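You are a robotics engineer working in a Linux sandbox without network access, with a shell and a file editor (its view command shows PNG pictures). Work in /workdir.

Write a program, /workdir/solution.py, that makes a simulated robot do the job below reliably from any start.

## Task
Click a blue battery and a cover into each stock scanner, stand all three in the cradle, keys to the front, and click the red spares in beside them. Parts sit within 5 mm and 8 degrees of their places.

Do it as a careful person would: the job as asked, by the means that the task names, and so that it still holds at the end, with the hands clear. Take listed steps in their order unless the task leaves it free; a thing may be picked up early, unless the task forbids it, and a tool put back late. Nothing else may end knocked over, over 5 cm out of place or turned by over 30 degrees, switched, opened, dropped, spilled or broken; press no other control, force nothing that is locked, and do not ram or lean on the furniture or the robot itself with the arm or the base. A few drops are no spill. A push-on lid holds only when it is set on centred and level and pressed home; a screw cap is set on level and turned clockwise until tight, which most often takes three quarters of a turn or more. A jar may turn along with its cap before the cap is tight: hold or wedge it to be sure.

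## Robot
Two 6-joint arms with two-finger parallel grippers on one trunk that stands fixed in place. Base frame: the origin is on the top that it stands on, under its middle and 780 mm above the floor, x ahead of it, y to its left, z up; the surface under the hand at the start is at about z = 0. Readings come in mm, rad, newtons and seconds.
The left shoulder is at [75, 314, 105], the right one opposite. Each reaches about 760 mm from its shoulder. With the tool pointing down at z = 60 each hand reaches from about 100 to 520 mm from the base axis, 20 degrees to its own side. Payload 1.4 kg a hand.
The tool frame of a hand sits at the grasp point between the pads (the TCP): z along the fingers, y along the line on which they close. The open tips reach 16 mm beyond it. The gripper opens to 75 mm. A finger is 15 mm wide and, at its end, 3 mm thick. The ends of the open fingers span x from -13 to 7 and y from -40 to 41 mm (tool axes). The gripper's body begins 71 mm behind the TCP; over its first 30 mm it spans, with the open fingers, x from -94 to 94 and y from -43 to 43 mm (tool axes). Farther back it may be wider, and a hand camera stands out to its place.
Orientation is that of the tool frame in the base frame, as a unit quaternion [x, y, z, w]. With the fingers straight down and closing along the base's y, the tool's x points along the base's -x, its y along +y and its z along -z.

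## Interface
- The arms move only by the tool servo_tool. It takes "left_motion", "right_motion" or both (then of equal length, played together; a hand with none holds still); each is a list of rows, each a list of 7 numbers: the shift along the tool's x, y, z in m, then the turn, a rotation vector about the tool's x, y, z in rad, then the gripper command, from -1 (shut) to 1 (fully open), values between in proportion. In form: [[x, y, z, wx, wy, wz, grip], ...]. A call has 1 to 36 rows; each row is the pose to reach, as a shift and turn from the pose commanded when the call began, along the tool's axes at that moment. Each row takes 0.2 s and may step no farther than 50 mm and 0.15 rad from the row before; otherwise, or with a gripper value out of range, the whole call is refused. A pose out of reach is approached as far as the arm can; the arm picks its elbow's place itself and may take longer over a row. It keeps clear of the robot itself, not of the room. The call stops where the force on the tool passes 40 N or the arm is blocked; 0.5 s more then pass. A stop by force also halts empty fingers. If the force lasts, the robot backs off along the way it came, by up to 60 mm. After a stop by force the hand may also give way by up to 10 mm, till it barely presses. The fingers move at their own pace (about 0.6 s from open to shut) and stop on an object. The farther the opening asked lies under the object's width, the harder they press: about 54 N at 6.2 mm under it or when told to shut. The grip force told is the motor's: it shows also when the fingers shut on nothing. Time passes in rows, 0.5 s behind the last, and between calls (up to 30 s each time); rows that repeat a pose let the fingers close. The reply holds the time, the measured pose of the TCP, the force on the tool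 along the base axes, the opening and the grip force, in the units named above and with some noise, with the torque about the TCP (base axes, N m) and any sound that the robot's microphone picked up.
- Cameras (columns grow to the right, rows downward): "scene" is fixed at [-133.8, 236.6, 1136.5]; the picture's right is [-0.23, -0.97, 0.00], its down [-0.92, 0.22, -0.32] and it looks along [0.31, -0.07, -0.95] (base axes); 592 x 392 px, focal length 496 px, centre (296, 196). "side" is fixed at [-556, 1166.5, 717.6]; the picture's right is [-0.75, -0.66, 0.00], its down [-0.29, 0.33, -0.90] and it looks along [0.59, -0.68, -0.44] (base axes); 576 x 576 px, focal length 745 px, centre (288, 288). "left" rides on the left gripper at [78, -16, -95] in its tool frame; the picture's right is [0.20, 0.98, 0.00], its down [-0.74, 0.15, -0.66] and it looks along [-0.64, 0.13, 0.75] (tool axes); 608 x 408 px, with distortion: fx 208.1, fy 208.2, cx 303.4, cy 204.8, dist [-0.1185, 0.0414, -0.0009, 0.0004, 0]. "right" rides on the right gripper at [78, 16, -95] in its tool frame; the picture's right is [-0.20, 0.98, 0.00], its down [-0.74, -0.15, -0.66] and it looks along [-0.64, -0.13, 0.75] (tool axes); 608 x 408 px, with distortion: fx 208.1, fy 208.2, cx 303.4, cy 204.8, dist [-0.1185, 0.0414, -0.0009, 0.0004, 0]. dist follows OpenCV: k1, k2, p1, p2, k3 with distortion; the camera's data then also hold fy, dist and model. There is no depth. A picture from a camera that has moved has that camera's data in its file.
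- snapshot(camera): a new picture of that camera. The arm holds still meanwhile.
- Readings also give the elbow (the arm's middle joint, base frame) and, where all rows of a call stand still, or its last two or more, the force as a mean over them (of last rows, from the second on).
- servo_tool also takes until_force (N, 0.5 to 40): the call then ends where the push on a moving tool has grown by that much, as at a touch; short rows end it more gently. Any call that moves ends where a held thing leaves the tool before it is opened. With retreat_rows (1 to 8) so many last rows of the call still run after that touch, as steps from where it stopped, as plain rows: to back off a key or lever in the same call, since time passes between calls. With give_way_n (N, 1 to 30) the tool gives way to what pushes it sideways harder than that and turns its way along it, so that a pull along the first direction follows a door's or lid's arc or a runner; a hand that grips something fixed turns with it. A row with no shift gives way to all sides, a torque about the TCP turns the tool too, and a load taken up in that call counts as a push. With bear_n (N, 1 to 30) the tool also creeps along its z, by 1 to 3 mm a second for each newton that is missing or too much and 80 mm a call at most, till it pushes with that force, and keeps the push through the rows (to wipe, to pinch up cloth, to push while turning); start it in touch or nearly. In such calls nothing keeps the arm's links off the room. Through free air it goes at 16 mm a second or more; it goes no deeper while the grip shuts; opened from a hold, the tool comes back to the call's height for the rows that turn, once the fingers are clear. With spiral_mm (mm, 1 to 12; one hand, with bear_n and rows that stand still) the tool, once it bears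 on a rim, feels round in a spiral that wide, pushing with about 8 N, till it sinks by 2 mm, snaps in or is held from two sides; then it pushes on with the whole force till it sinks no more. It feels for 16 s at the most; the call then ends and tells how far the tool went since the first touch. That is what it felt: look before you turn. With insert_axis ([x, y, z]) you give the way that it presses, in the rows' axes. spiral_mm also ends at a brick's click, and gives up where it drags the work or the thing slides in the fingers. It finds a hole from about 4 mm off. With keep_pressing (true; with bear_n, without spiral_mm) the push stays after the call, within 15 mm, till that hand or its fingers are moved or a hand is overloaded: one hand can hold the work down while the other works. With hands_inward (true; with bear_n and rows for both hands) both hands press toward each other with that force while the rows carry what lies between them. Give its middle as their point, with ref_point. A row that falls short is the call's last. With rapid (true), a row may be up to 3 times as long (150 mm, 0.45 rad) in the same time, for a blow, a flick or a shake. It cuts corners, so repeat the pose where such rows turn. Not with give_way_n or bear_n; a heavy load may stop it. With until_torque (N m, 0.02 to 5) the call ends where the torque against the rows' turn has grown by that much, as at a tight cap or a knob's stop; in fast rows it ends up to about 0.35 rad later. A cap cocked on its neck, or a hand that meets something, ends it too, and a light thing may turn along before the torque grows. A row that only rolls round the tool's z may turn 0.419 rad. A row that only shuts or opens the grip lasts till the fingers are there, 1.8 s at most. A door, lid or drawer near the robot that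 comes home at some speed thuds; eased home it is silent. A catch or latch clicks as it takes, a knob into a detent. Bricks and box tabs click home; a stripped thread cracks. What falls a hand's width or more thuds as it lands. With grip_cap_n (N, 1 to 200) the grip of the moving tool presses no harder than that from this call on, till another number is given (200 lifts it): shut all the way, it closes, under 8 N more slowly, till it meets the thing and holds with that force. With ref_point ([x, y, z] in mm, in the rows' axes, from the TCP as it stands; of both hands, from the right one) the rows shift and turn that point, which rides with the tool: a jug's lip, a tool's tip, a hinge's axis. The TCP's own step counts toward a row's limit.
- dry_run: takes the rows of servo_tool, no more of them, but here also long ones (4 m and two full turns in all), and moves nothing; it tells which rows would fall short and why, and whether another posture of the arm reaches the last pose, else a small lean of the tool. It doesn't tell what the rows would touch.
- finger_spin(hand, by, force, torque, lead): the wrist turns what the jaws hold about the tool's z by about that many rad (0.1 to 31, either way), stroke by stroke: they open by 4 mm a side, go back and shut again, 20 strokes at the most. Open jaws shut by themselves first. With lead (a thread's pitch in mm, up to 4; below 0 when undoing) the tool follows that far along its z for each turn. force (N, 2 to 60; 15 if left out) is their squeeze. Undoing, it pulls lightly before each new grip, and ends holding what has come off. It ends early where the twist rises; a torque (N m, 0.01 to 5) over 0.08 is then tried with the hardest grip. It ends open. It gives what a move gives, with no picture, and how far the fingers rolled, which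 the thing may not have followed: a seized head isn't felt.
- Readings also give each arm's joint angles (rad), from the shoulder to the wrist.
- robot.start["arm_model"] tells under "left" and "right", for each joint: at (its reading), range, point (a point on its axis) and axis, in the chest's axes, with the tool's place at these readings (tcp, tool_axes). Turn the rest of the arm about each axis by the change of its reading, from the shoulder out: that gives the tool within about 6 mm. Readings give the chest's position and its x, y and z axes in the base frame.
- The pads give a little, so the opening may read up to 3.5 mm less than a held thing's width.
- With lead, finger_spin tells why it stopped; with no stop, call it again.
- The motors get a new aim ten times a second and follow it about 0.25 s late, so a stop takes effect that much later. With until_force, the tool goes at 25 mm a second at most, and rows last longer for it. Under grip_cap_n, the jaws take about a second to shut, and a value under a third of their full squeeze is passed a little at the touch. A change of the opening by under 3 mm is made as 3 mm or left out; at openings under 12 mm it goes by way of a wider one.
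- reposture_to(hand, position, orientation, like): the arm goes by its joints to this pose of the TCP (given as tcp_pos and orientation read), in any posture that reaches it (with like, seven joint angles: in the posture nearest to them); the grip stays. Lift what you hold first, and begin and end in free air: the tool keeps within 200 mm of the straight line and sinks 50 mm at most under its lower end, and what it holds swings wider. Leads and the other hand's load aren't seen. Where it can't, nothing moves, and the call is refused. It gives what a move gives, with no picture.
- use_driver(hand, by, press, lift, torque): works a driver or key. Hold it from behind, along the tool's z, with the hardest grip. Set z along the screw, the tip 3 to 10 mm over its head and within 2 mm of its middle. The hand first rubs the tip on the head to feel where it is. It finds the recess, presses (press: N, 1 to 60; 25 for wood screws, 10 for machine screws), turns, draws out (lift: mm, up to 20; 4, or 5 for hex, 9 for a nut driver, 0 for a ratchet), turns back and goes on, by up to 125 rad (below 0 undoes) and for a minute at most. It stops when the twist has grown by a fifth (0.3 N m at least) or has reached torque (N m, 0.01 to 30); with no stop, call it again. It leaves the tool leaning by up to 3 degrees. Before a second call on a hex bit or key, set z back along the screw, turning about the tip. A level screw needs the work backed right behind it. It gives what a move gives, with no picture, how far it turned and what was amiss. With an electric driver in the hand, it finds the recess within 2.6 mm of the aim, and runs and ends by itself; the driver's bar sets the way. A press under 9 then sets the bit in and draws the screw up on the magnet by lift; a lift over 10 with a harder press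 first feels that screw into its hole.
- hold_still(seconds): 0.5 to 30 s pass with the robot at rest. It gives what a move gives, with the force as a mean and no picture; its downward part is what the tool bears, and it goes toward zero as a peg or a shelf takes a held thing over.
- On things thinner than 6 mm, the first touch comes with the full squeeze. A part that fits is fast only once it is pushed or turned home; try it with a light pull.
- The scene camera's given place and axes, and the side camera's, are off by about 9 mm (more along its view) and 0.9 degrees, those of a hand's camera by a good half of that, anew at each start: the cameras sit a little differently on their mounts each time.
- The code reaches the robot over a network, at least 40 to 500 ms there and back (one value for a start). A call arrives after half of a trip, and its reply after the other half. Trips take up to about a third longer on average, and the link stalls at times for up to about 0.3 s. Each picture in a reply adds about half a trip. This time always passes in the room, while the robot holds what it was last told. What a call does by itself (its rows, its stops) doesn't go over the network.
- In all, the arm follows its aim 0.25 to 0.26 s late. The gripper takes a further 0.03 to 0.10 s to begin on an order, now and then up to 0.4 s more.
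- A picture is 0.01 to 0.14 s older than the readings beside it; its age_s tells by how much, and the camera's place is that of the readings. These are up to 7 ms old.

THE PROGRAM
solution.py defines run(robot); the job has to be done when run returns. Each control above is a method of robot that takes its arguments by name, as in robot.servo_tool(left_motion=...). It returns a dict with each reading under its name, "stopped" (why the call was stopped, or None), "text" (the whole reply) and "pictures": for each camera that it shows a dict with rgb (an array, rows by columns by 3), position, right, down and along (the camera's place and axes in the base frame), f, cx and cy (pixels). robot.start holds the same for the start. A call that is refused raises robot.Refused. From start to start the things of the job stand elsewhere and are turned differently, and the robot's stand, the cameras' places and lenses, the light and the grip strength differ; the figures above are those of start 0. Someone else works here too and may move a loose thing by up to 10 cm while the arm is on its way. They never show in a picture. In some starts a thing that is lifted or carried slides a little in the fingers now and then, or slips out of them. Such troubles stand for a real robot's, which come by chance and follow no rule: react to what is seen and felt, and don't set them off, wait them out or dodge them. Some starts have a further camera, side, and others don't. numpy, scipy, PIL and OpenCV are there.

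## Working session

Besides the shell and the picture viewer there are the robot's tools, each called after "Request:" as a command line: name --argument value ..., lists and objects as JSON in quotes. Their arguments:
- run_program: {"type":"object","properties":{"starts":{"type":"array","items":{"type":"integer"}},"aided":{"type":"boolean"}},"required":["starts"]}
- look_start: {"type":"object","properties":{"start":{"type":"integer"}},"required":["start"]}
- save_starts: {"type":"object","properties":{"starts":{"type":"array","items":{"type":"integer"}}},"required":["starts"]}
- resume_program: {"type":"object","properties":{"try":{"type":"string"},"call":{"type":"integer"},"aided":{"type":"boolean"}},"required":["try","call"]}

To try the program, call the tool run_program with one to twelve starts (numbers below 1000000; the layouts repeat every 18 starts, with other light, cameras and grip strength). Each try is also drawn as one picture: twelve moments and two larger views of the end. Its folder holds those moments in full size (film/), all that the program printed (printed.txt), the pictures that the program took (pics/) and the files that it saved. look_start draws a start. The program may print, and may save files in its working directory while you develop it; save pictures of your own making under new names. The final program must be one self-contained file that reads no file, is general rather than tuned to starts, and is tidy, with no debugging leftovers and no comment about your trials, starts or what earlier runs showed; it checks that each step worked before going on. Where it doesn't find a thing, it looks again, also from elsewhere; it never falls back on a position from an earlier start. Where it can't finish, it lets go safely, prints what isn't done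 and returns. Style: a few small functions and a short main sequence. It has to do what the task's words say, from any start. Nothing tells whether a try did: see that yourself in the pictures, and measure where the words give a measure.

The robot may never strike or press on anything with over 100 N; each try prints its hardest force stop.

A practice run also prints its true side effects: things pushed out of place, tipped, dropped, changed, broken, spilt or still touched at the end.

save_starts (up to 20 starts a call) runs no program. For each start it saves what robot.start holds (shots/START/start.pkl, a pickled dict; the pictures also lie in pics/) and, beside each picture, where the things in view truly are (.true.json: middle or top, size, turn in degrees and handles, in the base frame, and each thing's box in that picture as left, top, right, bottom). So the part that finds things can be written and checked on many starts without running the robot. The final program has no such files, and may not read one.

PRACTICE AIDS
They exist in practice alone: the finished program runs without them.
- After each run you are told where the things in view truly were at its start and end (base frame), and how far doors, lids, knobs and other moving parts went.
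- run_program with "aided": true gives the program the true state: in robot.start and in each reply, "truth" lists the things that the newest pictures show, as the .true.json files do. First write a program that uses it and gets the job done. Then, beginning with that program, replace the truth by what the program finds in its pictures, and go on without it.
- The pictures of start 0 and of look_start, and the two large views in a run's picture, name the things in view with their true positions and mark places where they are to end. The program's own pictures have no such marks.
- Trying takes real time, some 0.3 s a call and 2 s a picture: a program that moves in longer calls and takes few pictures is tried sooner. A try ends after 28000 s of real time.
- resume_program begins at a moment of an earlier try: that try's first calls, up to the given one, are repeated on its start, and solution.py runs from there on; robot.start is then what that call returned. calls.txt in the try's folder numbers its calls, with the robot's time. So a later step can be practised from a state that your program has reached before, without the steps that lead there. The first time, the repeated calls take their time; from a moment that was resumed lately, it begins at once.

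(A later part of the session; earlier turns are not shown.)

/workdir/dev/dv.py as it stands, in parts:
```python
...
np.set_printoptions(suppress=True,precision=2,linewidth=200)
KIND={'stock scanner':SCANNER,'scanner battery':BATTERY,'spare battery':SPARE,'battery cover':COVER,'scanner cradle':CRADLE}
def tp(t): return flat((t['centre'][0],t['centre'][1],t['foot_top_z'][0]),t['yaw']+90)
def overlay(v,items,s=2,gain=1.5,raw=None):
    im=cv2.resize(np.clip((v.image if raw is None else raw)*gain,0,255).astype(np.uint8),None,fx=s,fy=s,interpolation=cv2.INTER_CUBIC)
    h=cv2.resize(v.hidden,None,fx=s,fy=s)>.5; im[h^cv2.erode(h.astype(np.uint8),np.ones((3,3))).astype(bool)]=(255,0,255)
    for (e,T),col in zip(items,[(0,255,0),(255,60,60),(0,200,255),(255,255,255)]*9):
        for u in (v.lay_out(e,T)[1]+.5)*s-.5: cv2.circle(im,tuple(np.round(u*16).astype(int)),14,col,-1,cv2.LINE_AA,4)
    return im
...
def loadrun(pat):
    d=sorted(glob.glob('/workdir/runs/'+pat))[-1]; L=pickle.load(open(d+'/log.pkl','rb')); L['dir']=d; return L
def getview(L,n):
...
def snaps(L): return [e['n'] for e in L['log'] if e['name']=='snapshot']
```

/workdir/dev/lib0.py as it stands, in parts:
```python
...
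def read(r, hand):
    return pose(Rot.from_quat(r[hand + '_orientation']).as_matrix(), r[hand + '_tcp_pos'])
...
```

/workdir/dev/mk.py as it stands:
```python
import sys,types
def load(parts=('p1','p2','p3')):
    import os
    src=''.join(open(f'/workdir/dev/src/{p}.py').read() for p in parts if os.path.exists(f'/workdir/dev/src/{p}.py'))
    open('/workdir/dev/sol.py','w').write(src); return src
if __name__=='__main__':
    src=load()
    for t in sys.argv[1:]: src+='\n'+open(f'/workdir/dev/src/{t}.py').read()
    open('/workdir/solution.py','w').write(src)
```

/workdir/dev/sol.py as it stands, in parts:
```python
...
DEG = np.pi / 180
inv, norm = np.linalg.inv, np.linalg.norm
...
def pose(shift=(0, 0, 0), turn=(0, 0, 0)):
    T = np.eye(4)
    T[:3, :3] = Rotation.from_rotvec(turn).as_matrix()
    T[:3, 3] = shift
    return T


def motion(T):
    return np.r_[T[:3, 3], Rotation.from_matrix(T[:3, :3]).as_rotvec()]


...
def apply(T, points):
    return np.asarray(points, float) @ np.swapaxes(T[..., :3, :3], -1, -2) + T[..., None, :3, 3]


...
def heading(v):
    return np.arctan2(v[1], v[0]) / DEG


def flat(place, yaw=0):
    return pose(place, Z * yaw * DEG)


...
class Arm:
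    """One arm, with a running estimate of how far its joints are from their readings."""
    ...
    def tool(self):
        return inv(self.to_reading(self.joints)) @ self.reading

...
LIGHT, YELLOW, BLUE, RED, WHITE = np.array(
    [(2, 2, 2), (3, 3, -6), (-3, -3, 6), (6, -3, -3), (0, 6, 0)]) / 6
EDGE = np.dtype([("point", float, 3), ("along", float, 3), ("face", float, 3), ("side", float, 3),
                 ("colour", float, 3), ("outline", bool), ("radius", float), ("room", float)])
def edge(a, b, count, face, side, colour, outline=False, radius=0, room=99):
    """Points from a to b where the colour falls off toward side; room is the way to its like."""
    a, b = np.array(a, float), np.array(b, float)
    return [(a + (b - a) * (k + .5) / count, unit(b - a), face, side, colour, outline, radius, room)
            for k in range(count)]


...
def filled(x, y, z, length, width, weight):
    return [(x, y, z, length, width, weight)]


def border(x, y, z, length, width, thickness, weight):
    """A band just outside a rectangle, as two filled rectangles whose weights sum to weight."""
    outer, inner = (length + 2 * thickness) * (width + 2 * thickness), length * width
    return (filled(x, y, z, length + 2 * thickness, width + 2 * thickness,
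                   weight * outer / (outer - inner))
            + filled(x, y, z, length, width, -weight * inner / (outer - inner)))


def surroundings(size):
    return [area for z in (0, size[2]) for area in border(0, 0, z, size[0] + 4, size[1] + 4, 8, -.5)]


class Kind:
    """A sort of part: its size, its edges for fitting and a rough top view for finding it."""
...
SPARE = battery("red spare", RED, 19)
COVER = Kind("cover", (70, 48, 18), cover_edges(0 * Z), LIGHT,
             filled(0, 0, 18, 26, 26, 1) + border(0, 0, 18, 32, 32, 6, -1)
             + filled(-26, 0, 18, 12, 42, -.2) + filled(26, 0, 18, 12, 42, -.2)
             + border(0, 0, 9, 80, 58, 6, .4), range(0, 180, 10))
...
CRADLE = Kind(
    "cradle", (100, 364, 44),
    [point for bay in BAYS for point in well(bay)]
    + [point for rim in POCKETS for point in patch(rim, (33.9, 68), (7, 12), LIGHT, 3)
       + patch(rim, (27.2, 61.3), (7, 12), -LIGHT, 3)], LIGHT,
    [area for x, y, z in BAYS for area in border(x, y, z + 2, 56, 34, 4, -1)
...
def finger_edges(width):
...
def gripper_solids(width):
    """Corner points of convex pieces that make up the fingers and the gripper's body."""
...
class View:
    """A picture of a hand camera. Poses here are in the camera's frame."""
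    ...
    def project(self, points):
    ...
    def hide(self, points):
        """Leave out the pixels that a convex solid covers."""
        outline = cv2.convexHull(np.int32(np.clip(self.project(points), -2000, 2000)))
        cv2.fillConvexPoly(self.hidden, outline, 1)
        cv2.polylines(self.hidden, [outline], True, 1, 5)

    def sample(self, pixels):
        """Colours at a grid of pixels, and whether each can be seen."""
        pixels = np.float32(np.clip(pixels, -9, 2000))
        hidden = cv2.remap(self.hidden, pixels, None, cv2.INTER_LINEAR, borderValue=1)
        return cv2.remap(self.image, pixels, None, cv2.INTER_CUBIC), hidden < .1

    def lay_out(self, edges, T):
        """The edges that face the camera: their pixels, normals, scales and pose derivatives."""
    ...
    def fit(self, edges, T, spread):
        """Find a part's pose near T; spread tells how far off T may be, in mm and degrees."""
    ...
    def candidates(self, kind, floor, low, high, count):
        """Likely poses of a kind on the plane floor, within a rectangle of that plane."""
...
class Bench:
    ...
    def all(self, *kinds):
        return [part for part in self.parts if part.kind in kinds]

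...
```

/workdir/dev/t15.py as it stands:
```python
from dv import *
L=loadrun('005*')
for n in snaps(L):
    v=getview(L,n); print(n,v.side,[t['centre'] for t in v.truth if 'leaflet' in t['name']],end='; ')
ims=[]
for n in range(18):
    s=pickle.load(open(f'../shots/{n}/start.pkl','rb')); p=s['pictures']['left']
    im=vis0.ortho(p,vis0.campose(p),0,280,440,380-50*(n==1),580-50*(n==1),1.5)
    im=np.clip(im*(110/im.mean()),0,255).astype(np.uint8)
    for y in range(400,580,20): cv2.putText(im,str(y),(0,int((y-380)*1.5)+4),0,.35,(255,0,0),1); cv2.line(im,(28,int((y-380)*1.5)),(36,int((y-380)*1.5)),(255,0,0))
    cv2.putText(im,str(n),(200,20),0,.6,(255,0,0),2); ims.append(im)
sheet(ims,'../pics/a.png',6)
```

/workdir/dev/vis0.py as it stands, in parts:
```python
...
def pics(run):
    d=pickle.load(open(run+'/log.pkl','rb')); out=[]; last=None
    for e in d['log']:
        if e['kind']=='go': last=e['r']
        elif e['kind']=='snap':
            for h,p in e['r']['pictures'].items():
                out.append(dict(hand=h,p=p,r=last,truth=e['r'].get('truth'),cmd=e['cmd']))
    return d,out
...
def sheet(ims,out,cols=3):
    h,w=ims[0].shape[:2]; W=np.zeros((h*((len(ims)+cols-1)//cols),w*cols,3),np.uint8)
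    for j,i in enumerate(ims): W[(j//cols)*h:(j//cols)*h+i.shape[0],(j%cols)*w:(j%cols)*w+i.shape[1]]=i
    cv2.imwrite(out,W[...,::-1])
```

View /workdir/pics/a.png

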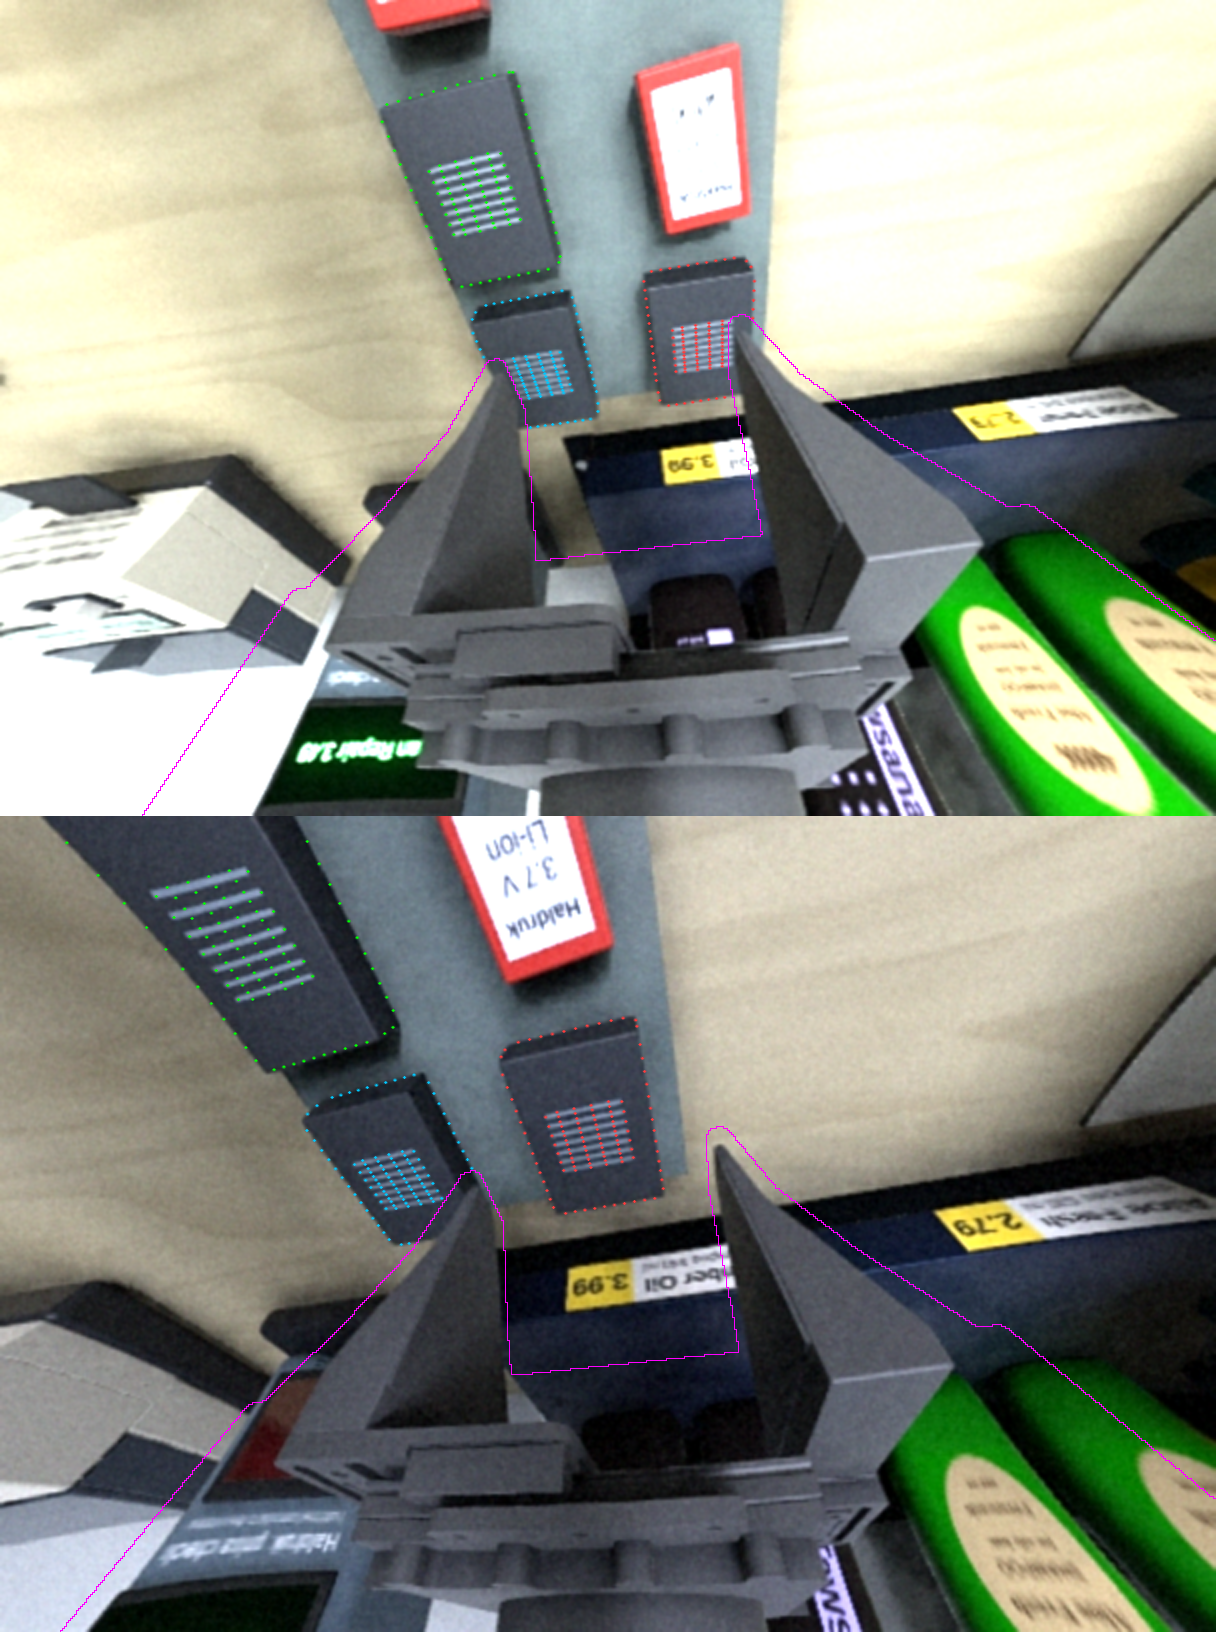

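```bash
cd /workdir/dev; sed -i "s/'stock scanner':SCANNER/'stock scanner':EMPTY/" dv.py; python3 t15.py && cp ../pics/a.png ../pics/b.png
```

```text
Traceback (most recent call last):
  File "/workdir/dev/t15.py", line 4, in <module>
    v=getview(L,n); print(n,v.side,[t['centre'] for t in v.truth if 'leaflet' in t['name']],end='; ')
  File "/workdir/dev/dv.py", line 20, in getview
    p=dict(e['pic'],rgb=np.array(Image.open(f"{L['dir']}/pics/{n:03d}_{cam}.png").convert('RGB')))
                                 ~~~~~~~~~~^^^^^^^^^^^^^^^^^^^^^^^^^^^^^^^^^^^^^^
FileNotFoundError: [Errno 2] No such file or directory: '/workdir/runs/005_start3/pics/002_left.png'
```

View /workdir/pics/b.png

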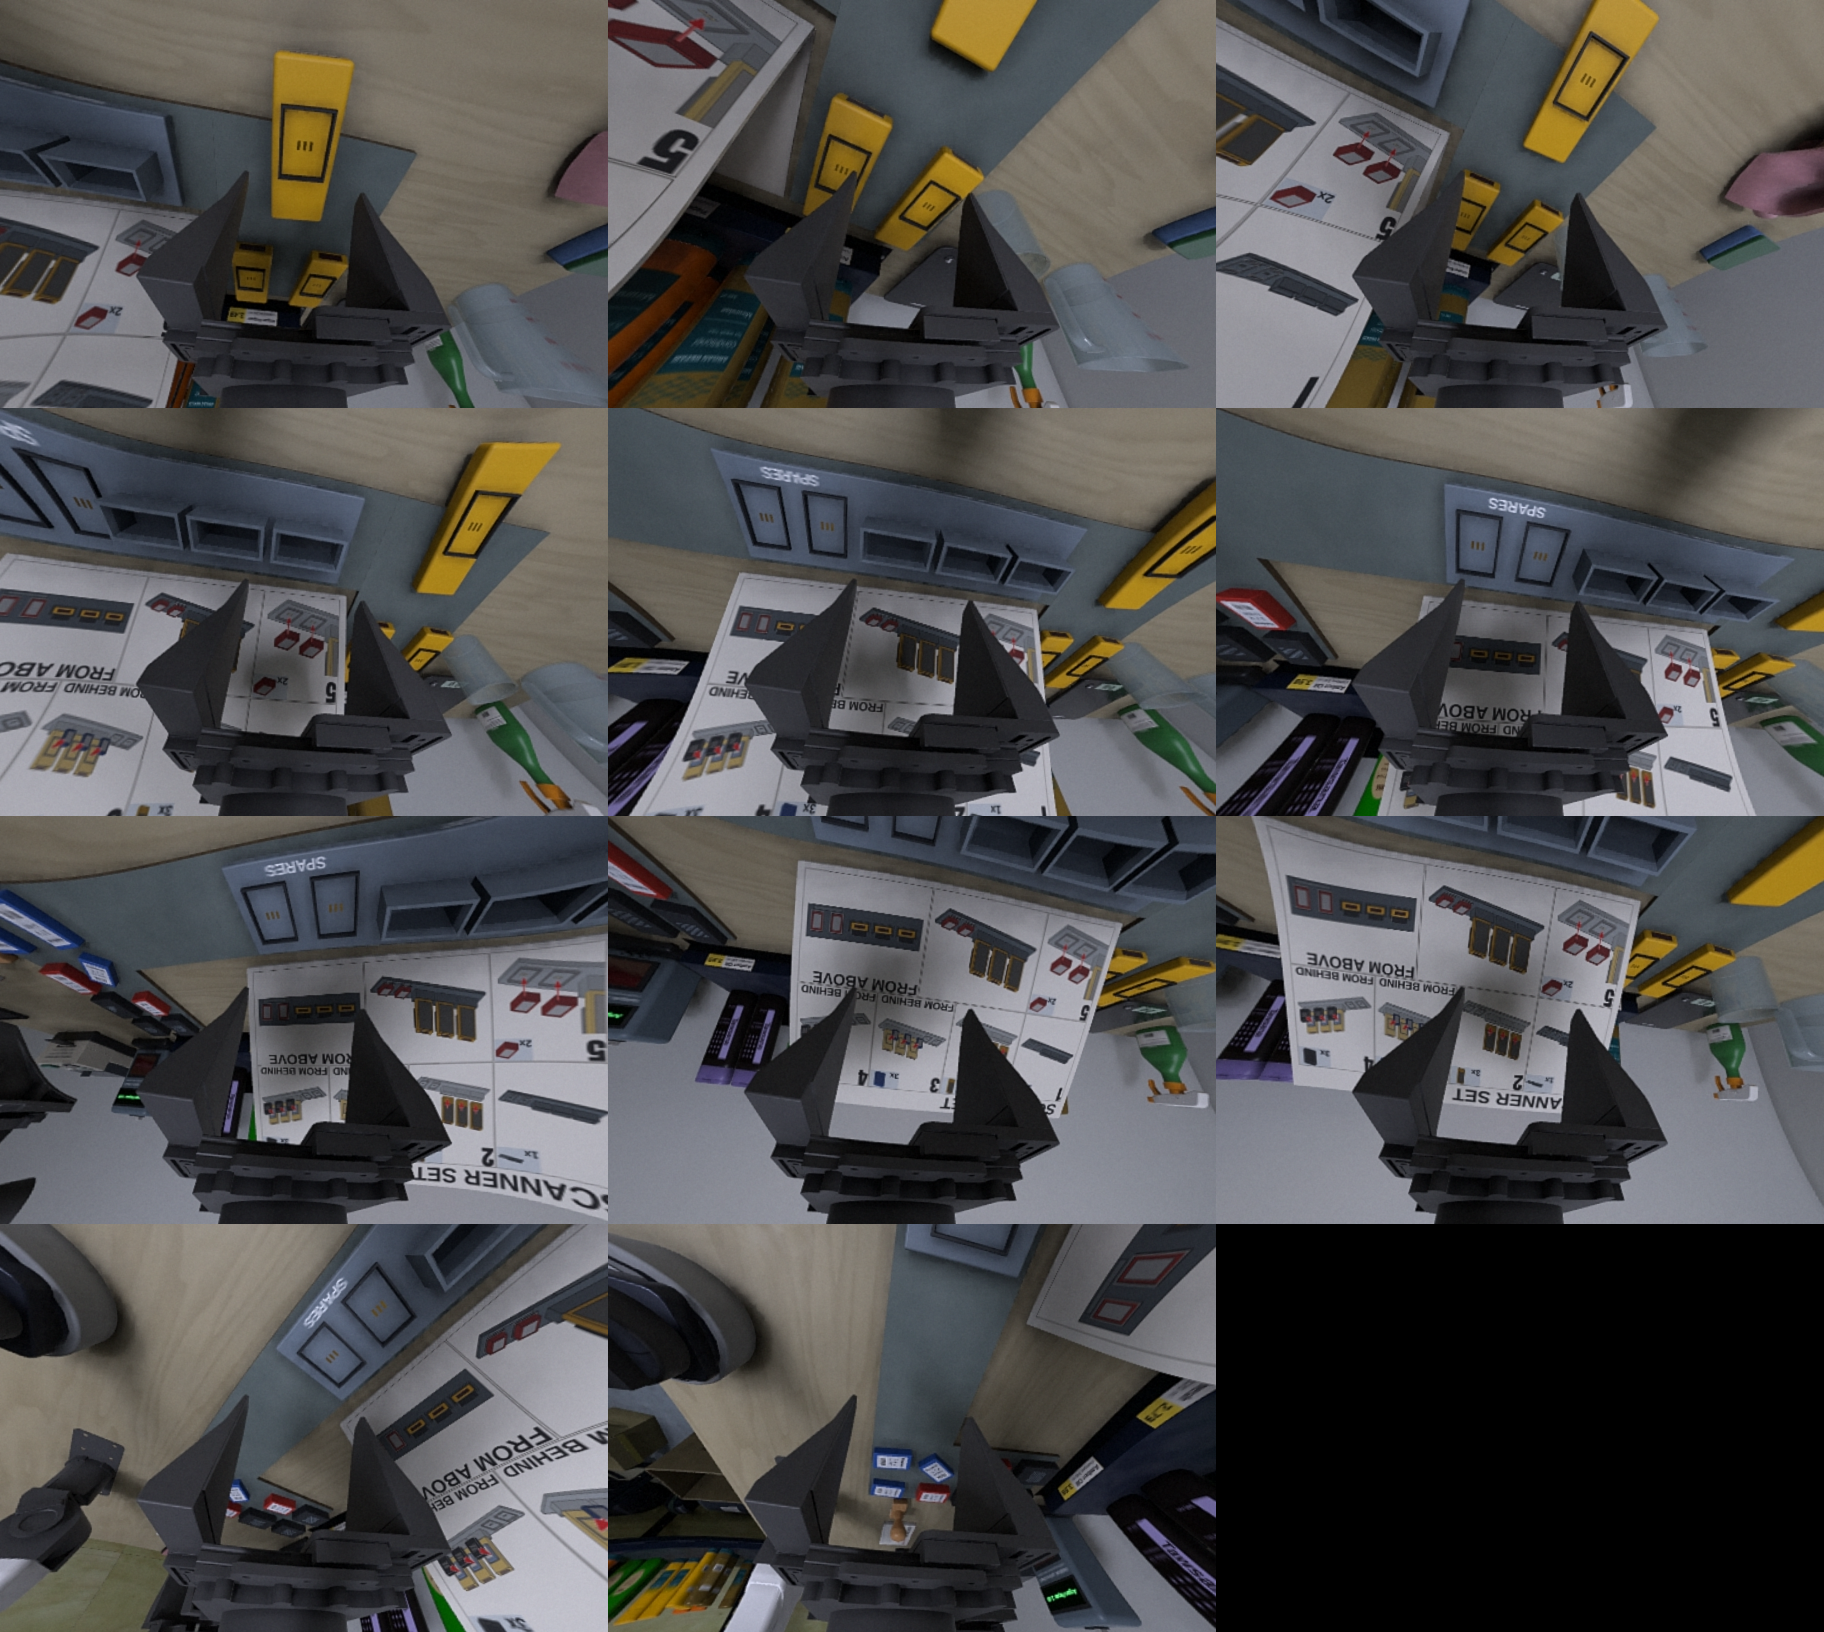

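```bash
cd /workdir/runs/005_start3; ls pics | grep png | tr '\n' ' '; head -8 calls.txt; du -sh .
```

```text
000_left.png 000_right.png 000_scene.png 000_side.png 003_left.png 006_left.png 009_left.png 012_left.png 015_right.png 017_right.png 020_right.png 022_right.png 026_left.png 028_left.png 033_left.png 035_left.png 038_left.png 043_left.png 048_left.png 055_right.png 1 5.3 s servo_tool
2 5.5 s snapshot
3 10.9 s servo_tool
4 11.2 s snapshot
5 16.6 s servo_tool
6 16.9 s snapshot
7 22.0 s servo_tool
8 22.2 s snapshot
12M	.
```

```bash
cd /workdir/dev; python3 - <<'E'
s=open('dv.py').read()
s=s.replace('''Image.open(f"{L['dir']}/pics/{n:03d}_{cam}.png")''','''Image.open(sorted((f for f in glob.glob(L['dir']+'/pics/*.png') if '/000_' not in f),key=lambda f:int(f.split('/')[-1].split('_')[0]))[snaps(L).index(n)])''')
open('dv.py','w').write(s)
E
rm -f ../pics/a.png ../pics/b.png; python3 t15.py; ls -la ../pics/a.png
```

```text
2 left []; 4 left []; 6 left [[419.0, 240.0, 133.0]]; 8 left [[419.0, 240.0, 133.0]]; 10 right [[419.0, 240.0, 133.0]]; 12 right [[419.0, 240.0, 133.0]]; 14 right [[419.0, 240.0, 133.0]]; 16 right [[419.0, 240.0, 133.0]]; 19 left []; 21 left []; 25 left []; 27 left []; 29 left []; 32 left []; 36 left []; 41 right [[419.0, 240.0, 133.0]]; -rw-r--r-- 1 agent agent 1606977 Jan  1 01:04 ../pics/a.png
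```

View /workdir/pics/a.png

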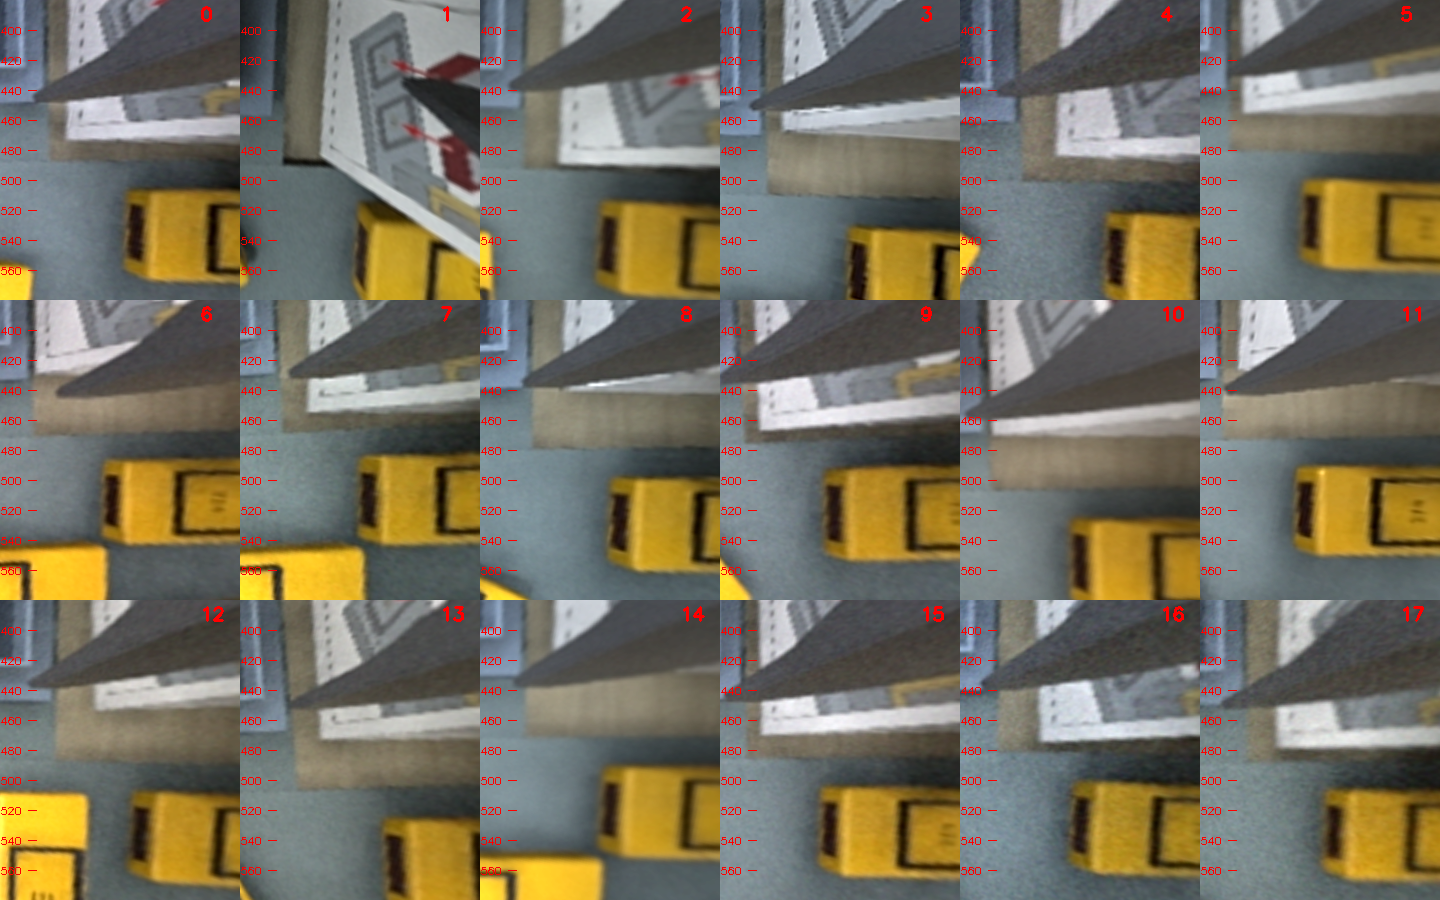

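```bash
cd /workdir/dev; cat > t16.py <<'E'
from dv import *
L=loadrun('005*'); ims=[]
def line(im,v,C,a,b,col,s=1.5):
    P=apply(inv(C),np.linspace(a,b,20)); u=v.project(P[P[:,2]>20])*s
    cv2.polylines(im,[np.int32(u)],False,col,1,cv2.LINE_AA)
def card(lean):
    up=np.array([np.sin(lean*DEG),0,np.cos(lean*DEG)]); n=np.array([-up[2],0,up[0]])
    e=edge(-200*Y,200*Y,30,n,-up,Z)
    for s in(-1,1): e+=edge(s*210*Y+5*up,s*210*Y+200*up,20,n,s*Y,Z)
    return np.array(e,EDGE)
for n in (6,8,12,14):
    v=getview(L,n); C=v.tool@v.mount; its=[]
    if n<10:
        M,c,s=v.fit(CRADLE.edges,inv(C)@flat((236,270,5)),(8,8,5,2,2,3)); C=flat((243,270,8))@inv(M)
        M,c,s2=v.fit(card(26),inv(C)@flat((322.5,237,0),2),(4,4,.5,.3,5,1)); print(n,s,s2,motion(C@M)*[1,1,1,57.3,57.3,57.3]); its=[(card(26),M)]
    else:
        t=[t for t in v.truth if 'spare' in t['name']]
        M,c,s=v.fit(SPARE.edges,inv(C)@tp(t[0]),(10,10,5,1,1,4)); print(s,(C@M)[:3,3],t[0]['centre']); C=pose(tp(t[0])[:3,3]-(C@M)[:3,3])@C
    im=overlay(v,its,1.5,1.6)
    if n>10:
        for x,col in((540,(255,0,0)),(580,(0,255,0)),(620,(0,200,255))):
            line(im,v,C,(x,-400,0),(x,100,0),col); line(im,v,C,(x,-400,30),(x,100,30),col)
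    ims.append(im)
sheet(ims,'../pics/a.png',2)
E
rm ../pics/a.png; python3 t16.py
```

```text
6 0.8867924528301887 0.775 [325.55 238.14   0.05   0.02  -0.17   1.93]
8 0.9653465346534653 1.0 [325.87 240.52  -0.25   0.01   4.04   1.9 ]
1.0 [ 309.74 -239.06   11.92] [301.0, -240.0, 18.0]
0.725 [ 310.35 -257.48    8.63] [301.0, -240.0, 18.0]
```

View /workdir/pics/a.png

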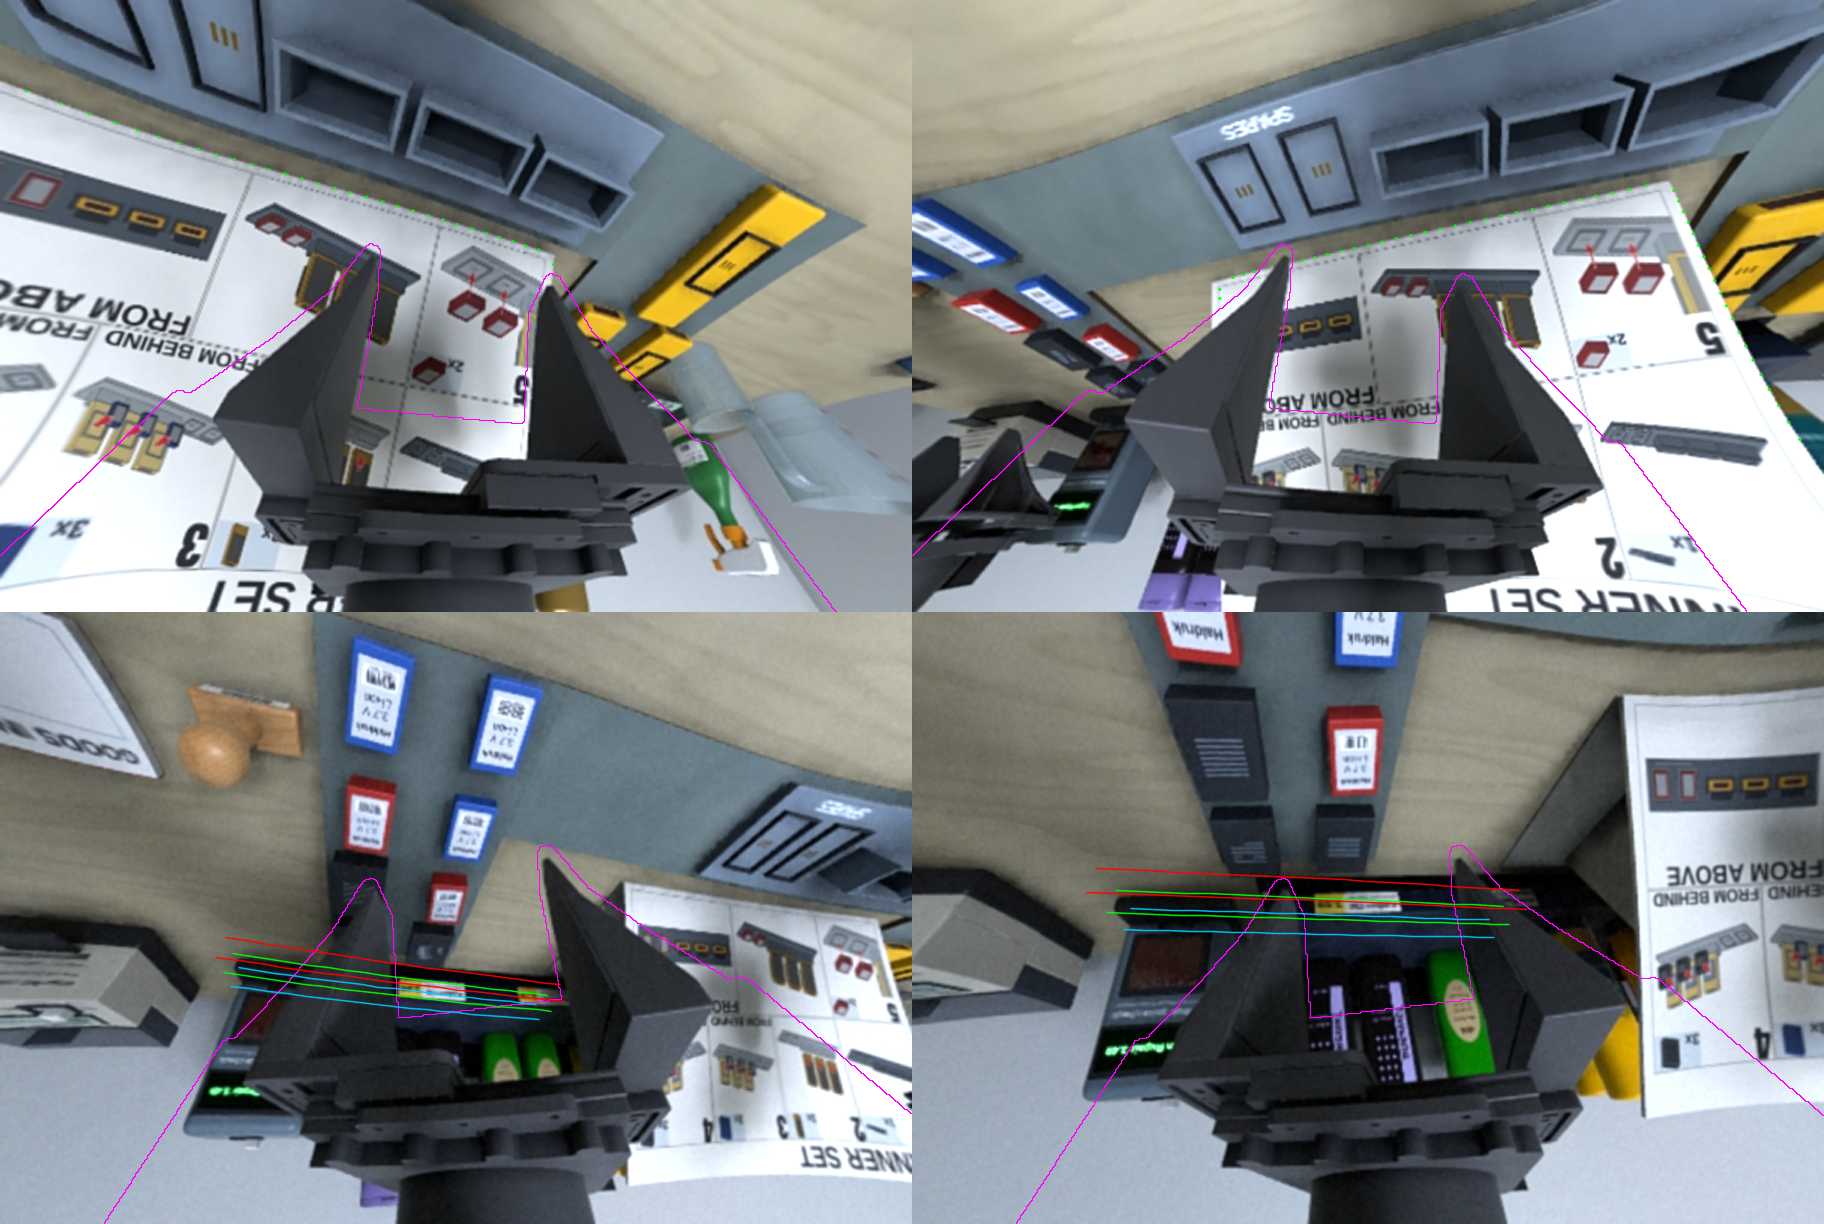

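```bash
cd /workdir/dev; cat > t17.py <<'E'
from dv import *
import sol,os
if not os.path.exists('cov.pkl'):
    data=[]
    for run in ['003_start0','004_start1','004_start2','004_start3','004_start5']:
        d,P=vis0.pics('../runs/'+run); a=Arm(types.SimpleNamespace(start=d['start']),'right')
        es=[e for e in P if e['hand']=='right' and e['r']['right_width']>74]
        v=View(dict(es[0]['p'],rgb=np.mean([e['p']['rgb'] for e in es],0)))
        a.mount=inv(v.fit(finger_edges(75),inv(a.mount),(4,4,4,.3,.3,.3))[0])
        for e in es[:8]:
            a.reply=e['r']; v=View(e['p']); C=a.tool@a.mount
            for s in gripper_solids(75): v.hide(apply(inv(a.mount),s))
            data.append((v,C,e['truth']))
    L=loadrun('005*')
    for n in (12,14,16): v=getview(L,n); data.append((v,v.tool@v.mount,v.truth))
    out=[]
    for v,C,tr in data:
        g=[]
        for t in tr:
            if 'cover' in t['name']:
                M,c,s=v.fit(COVER.edges,inv(C)@tp(t),(9,9,4,2,2,4)); n=len(v.lay_out(COVER.edges,M)[0])
                if s>.7 and v.sample(v.project(apply(M,[18*Z]))[None])[1].all():
                    # where the ray through its middle meets the search plane
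                    p=(C@M@pose(12*Z))[:3,3]; o=C[:3,3]; g.append((o+(p-o)*(18-o[2])/(p[2]-o[2]),heading((C@M)[:3,0]),s,n,norm(p-o)))
        if g: out.append((v,C,g))
    pickle.dump(out,open('cov.pkl','wb'))
data=pickle.load(open('cov.pkl','rb')); print(sum(len(g) for v,C,g in data))
def test(name,areas):
    k=Kind('c',(70,48,18),COVER.edges,LIGHT,areas,range(0,180,10)); r=[];fits=0
    for v,C,g in data:
        c=[C@T for T in v.candidates(k,inv(C)@pose(6*Z),(170,C[1,3]-190),(540,C[1,3]+190),12)]
        for p,yaw,s,n,d in g:
            h=[i for i,T in enumerate(c) if norm(T[:2,3]-p[:2])<10 and abs((heading(T[:3,0])-yaw+90)%180-90)<16]
            r.append(h[0] if h else 99)
    r=np.array(r); print(name,'top4',(r<4).mean().round(2),'top8',(r<8).mean().round(2),'top12',(r<12).mean().round(2))
if __name__=='__main__':
    test('now',COVER.areas)
    for w in (0,.5,1):
      for ring in(.5,1):
        test(f'{w} {ring}',filled(0,0,18,26,26,w)+border(0,0,18,32,30,7,-w)+filled(0,0,18,64,42,-ring)+[a[:5]+(-a[5]*ring,) for a in surroundings((70,48,18))])
E
python3 t17.py
```

```text
101
now top4 0.0 top8 0.19 top12 0.54
0 0.5 top4 0.0 top8 0.0 top12 0.0
0 1 top4 0.0 top8 0.0 top12 0.0
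0.5 0.5 top4 0.0 top8 0.08 top12 0.11
0.5 1 top4 0.02 top8 0.07 top12 0.07
1 0.5 top4 0.0 top8 0.03 top12 0.15
1 1 top4 0.0 top8 0.08 top12 0.11
```

```bash
cd /workdir/dev; cat > t18.py <<'E'
from t17 import *
ims=[]
for v,C,g in (data[0],data[9],data[20],data[-1]):
    gx,gy=np.meshgrid(np.arange(250,560,1.),np.arange(C[1,3]-130,C[1,3]+130,1.))
    col,seen=v.sample(v.project(apply(inv(C),np.stack([gx,gy,18+6+0*gx],-1))))
    im=np.uint8(np.clip(col*(110/np.median(col[seen])),0,255)*seen[...,None]).copy()
    for p,yaw,s,n,d in g: cv2.circle(im,(int(p[0]-250),int(p[1]-gy[0,0])),3,(0,255,0),-1)
    for i,T in enumerate(v.candidates(COVER,inv(C)@pose(6*Z),(170,C[1,3]-190),(540,C[1,3]+190),12)):
        p=(C@T)[:3,3]; cv2.putText(im,str(i),(int(p[0]-253),int(p[1]-gy[0,0])+3),0,.35,(255,255,0),1)
    ims.append(cv2.resize(im,None,fx=1.5,fy=1.5))
sheet(ims,'../pics/a.png',4)
E
rm ../pics/a.png; python3 t18.py
```

```text
101
```

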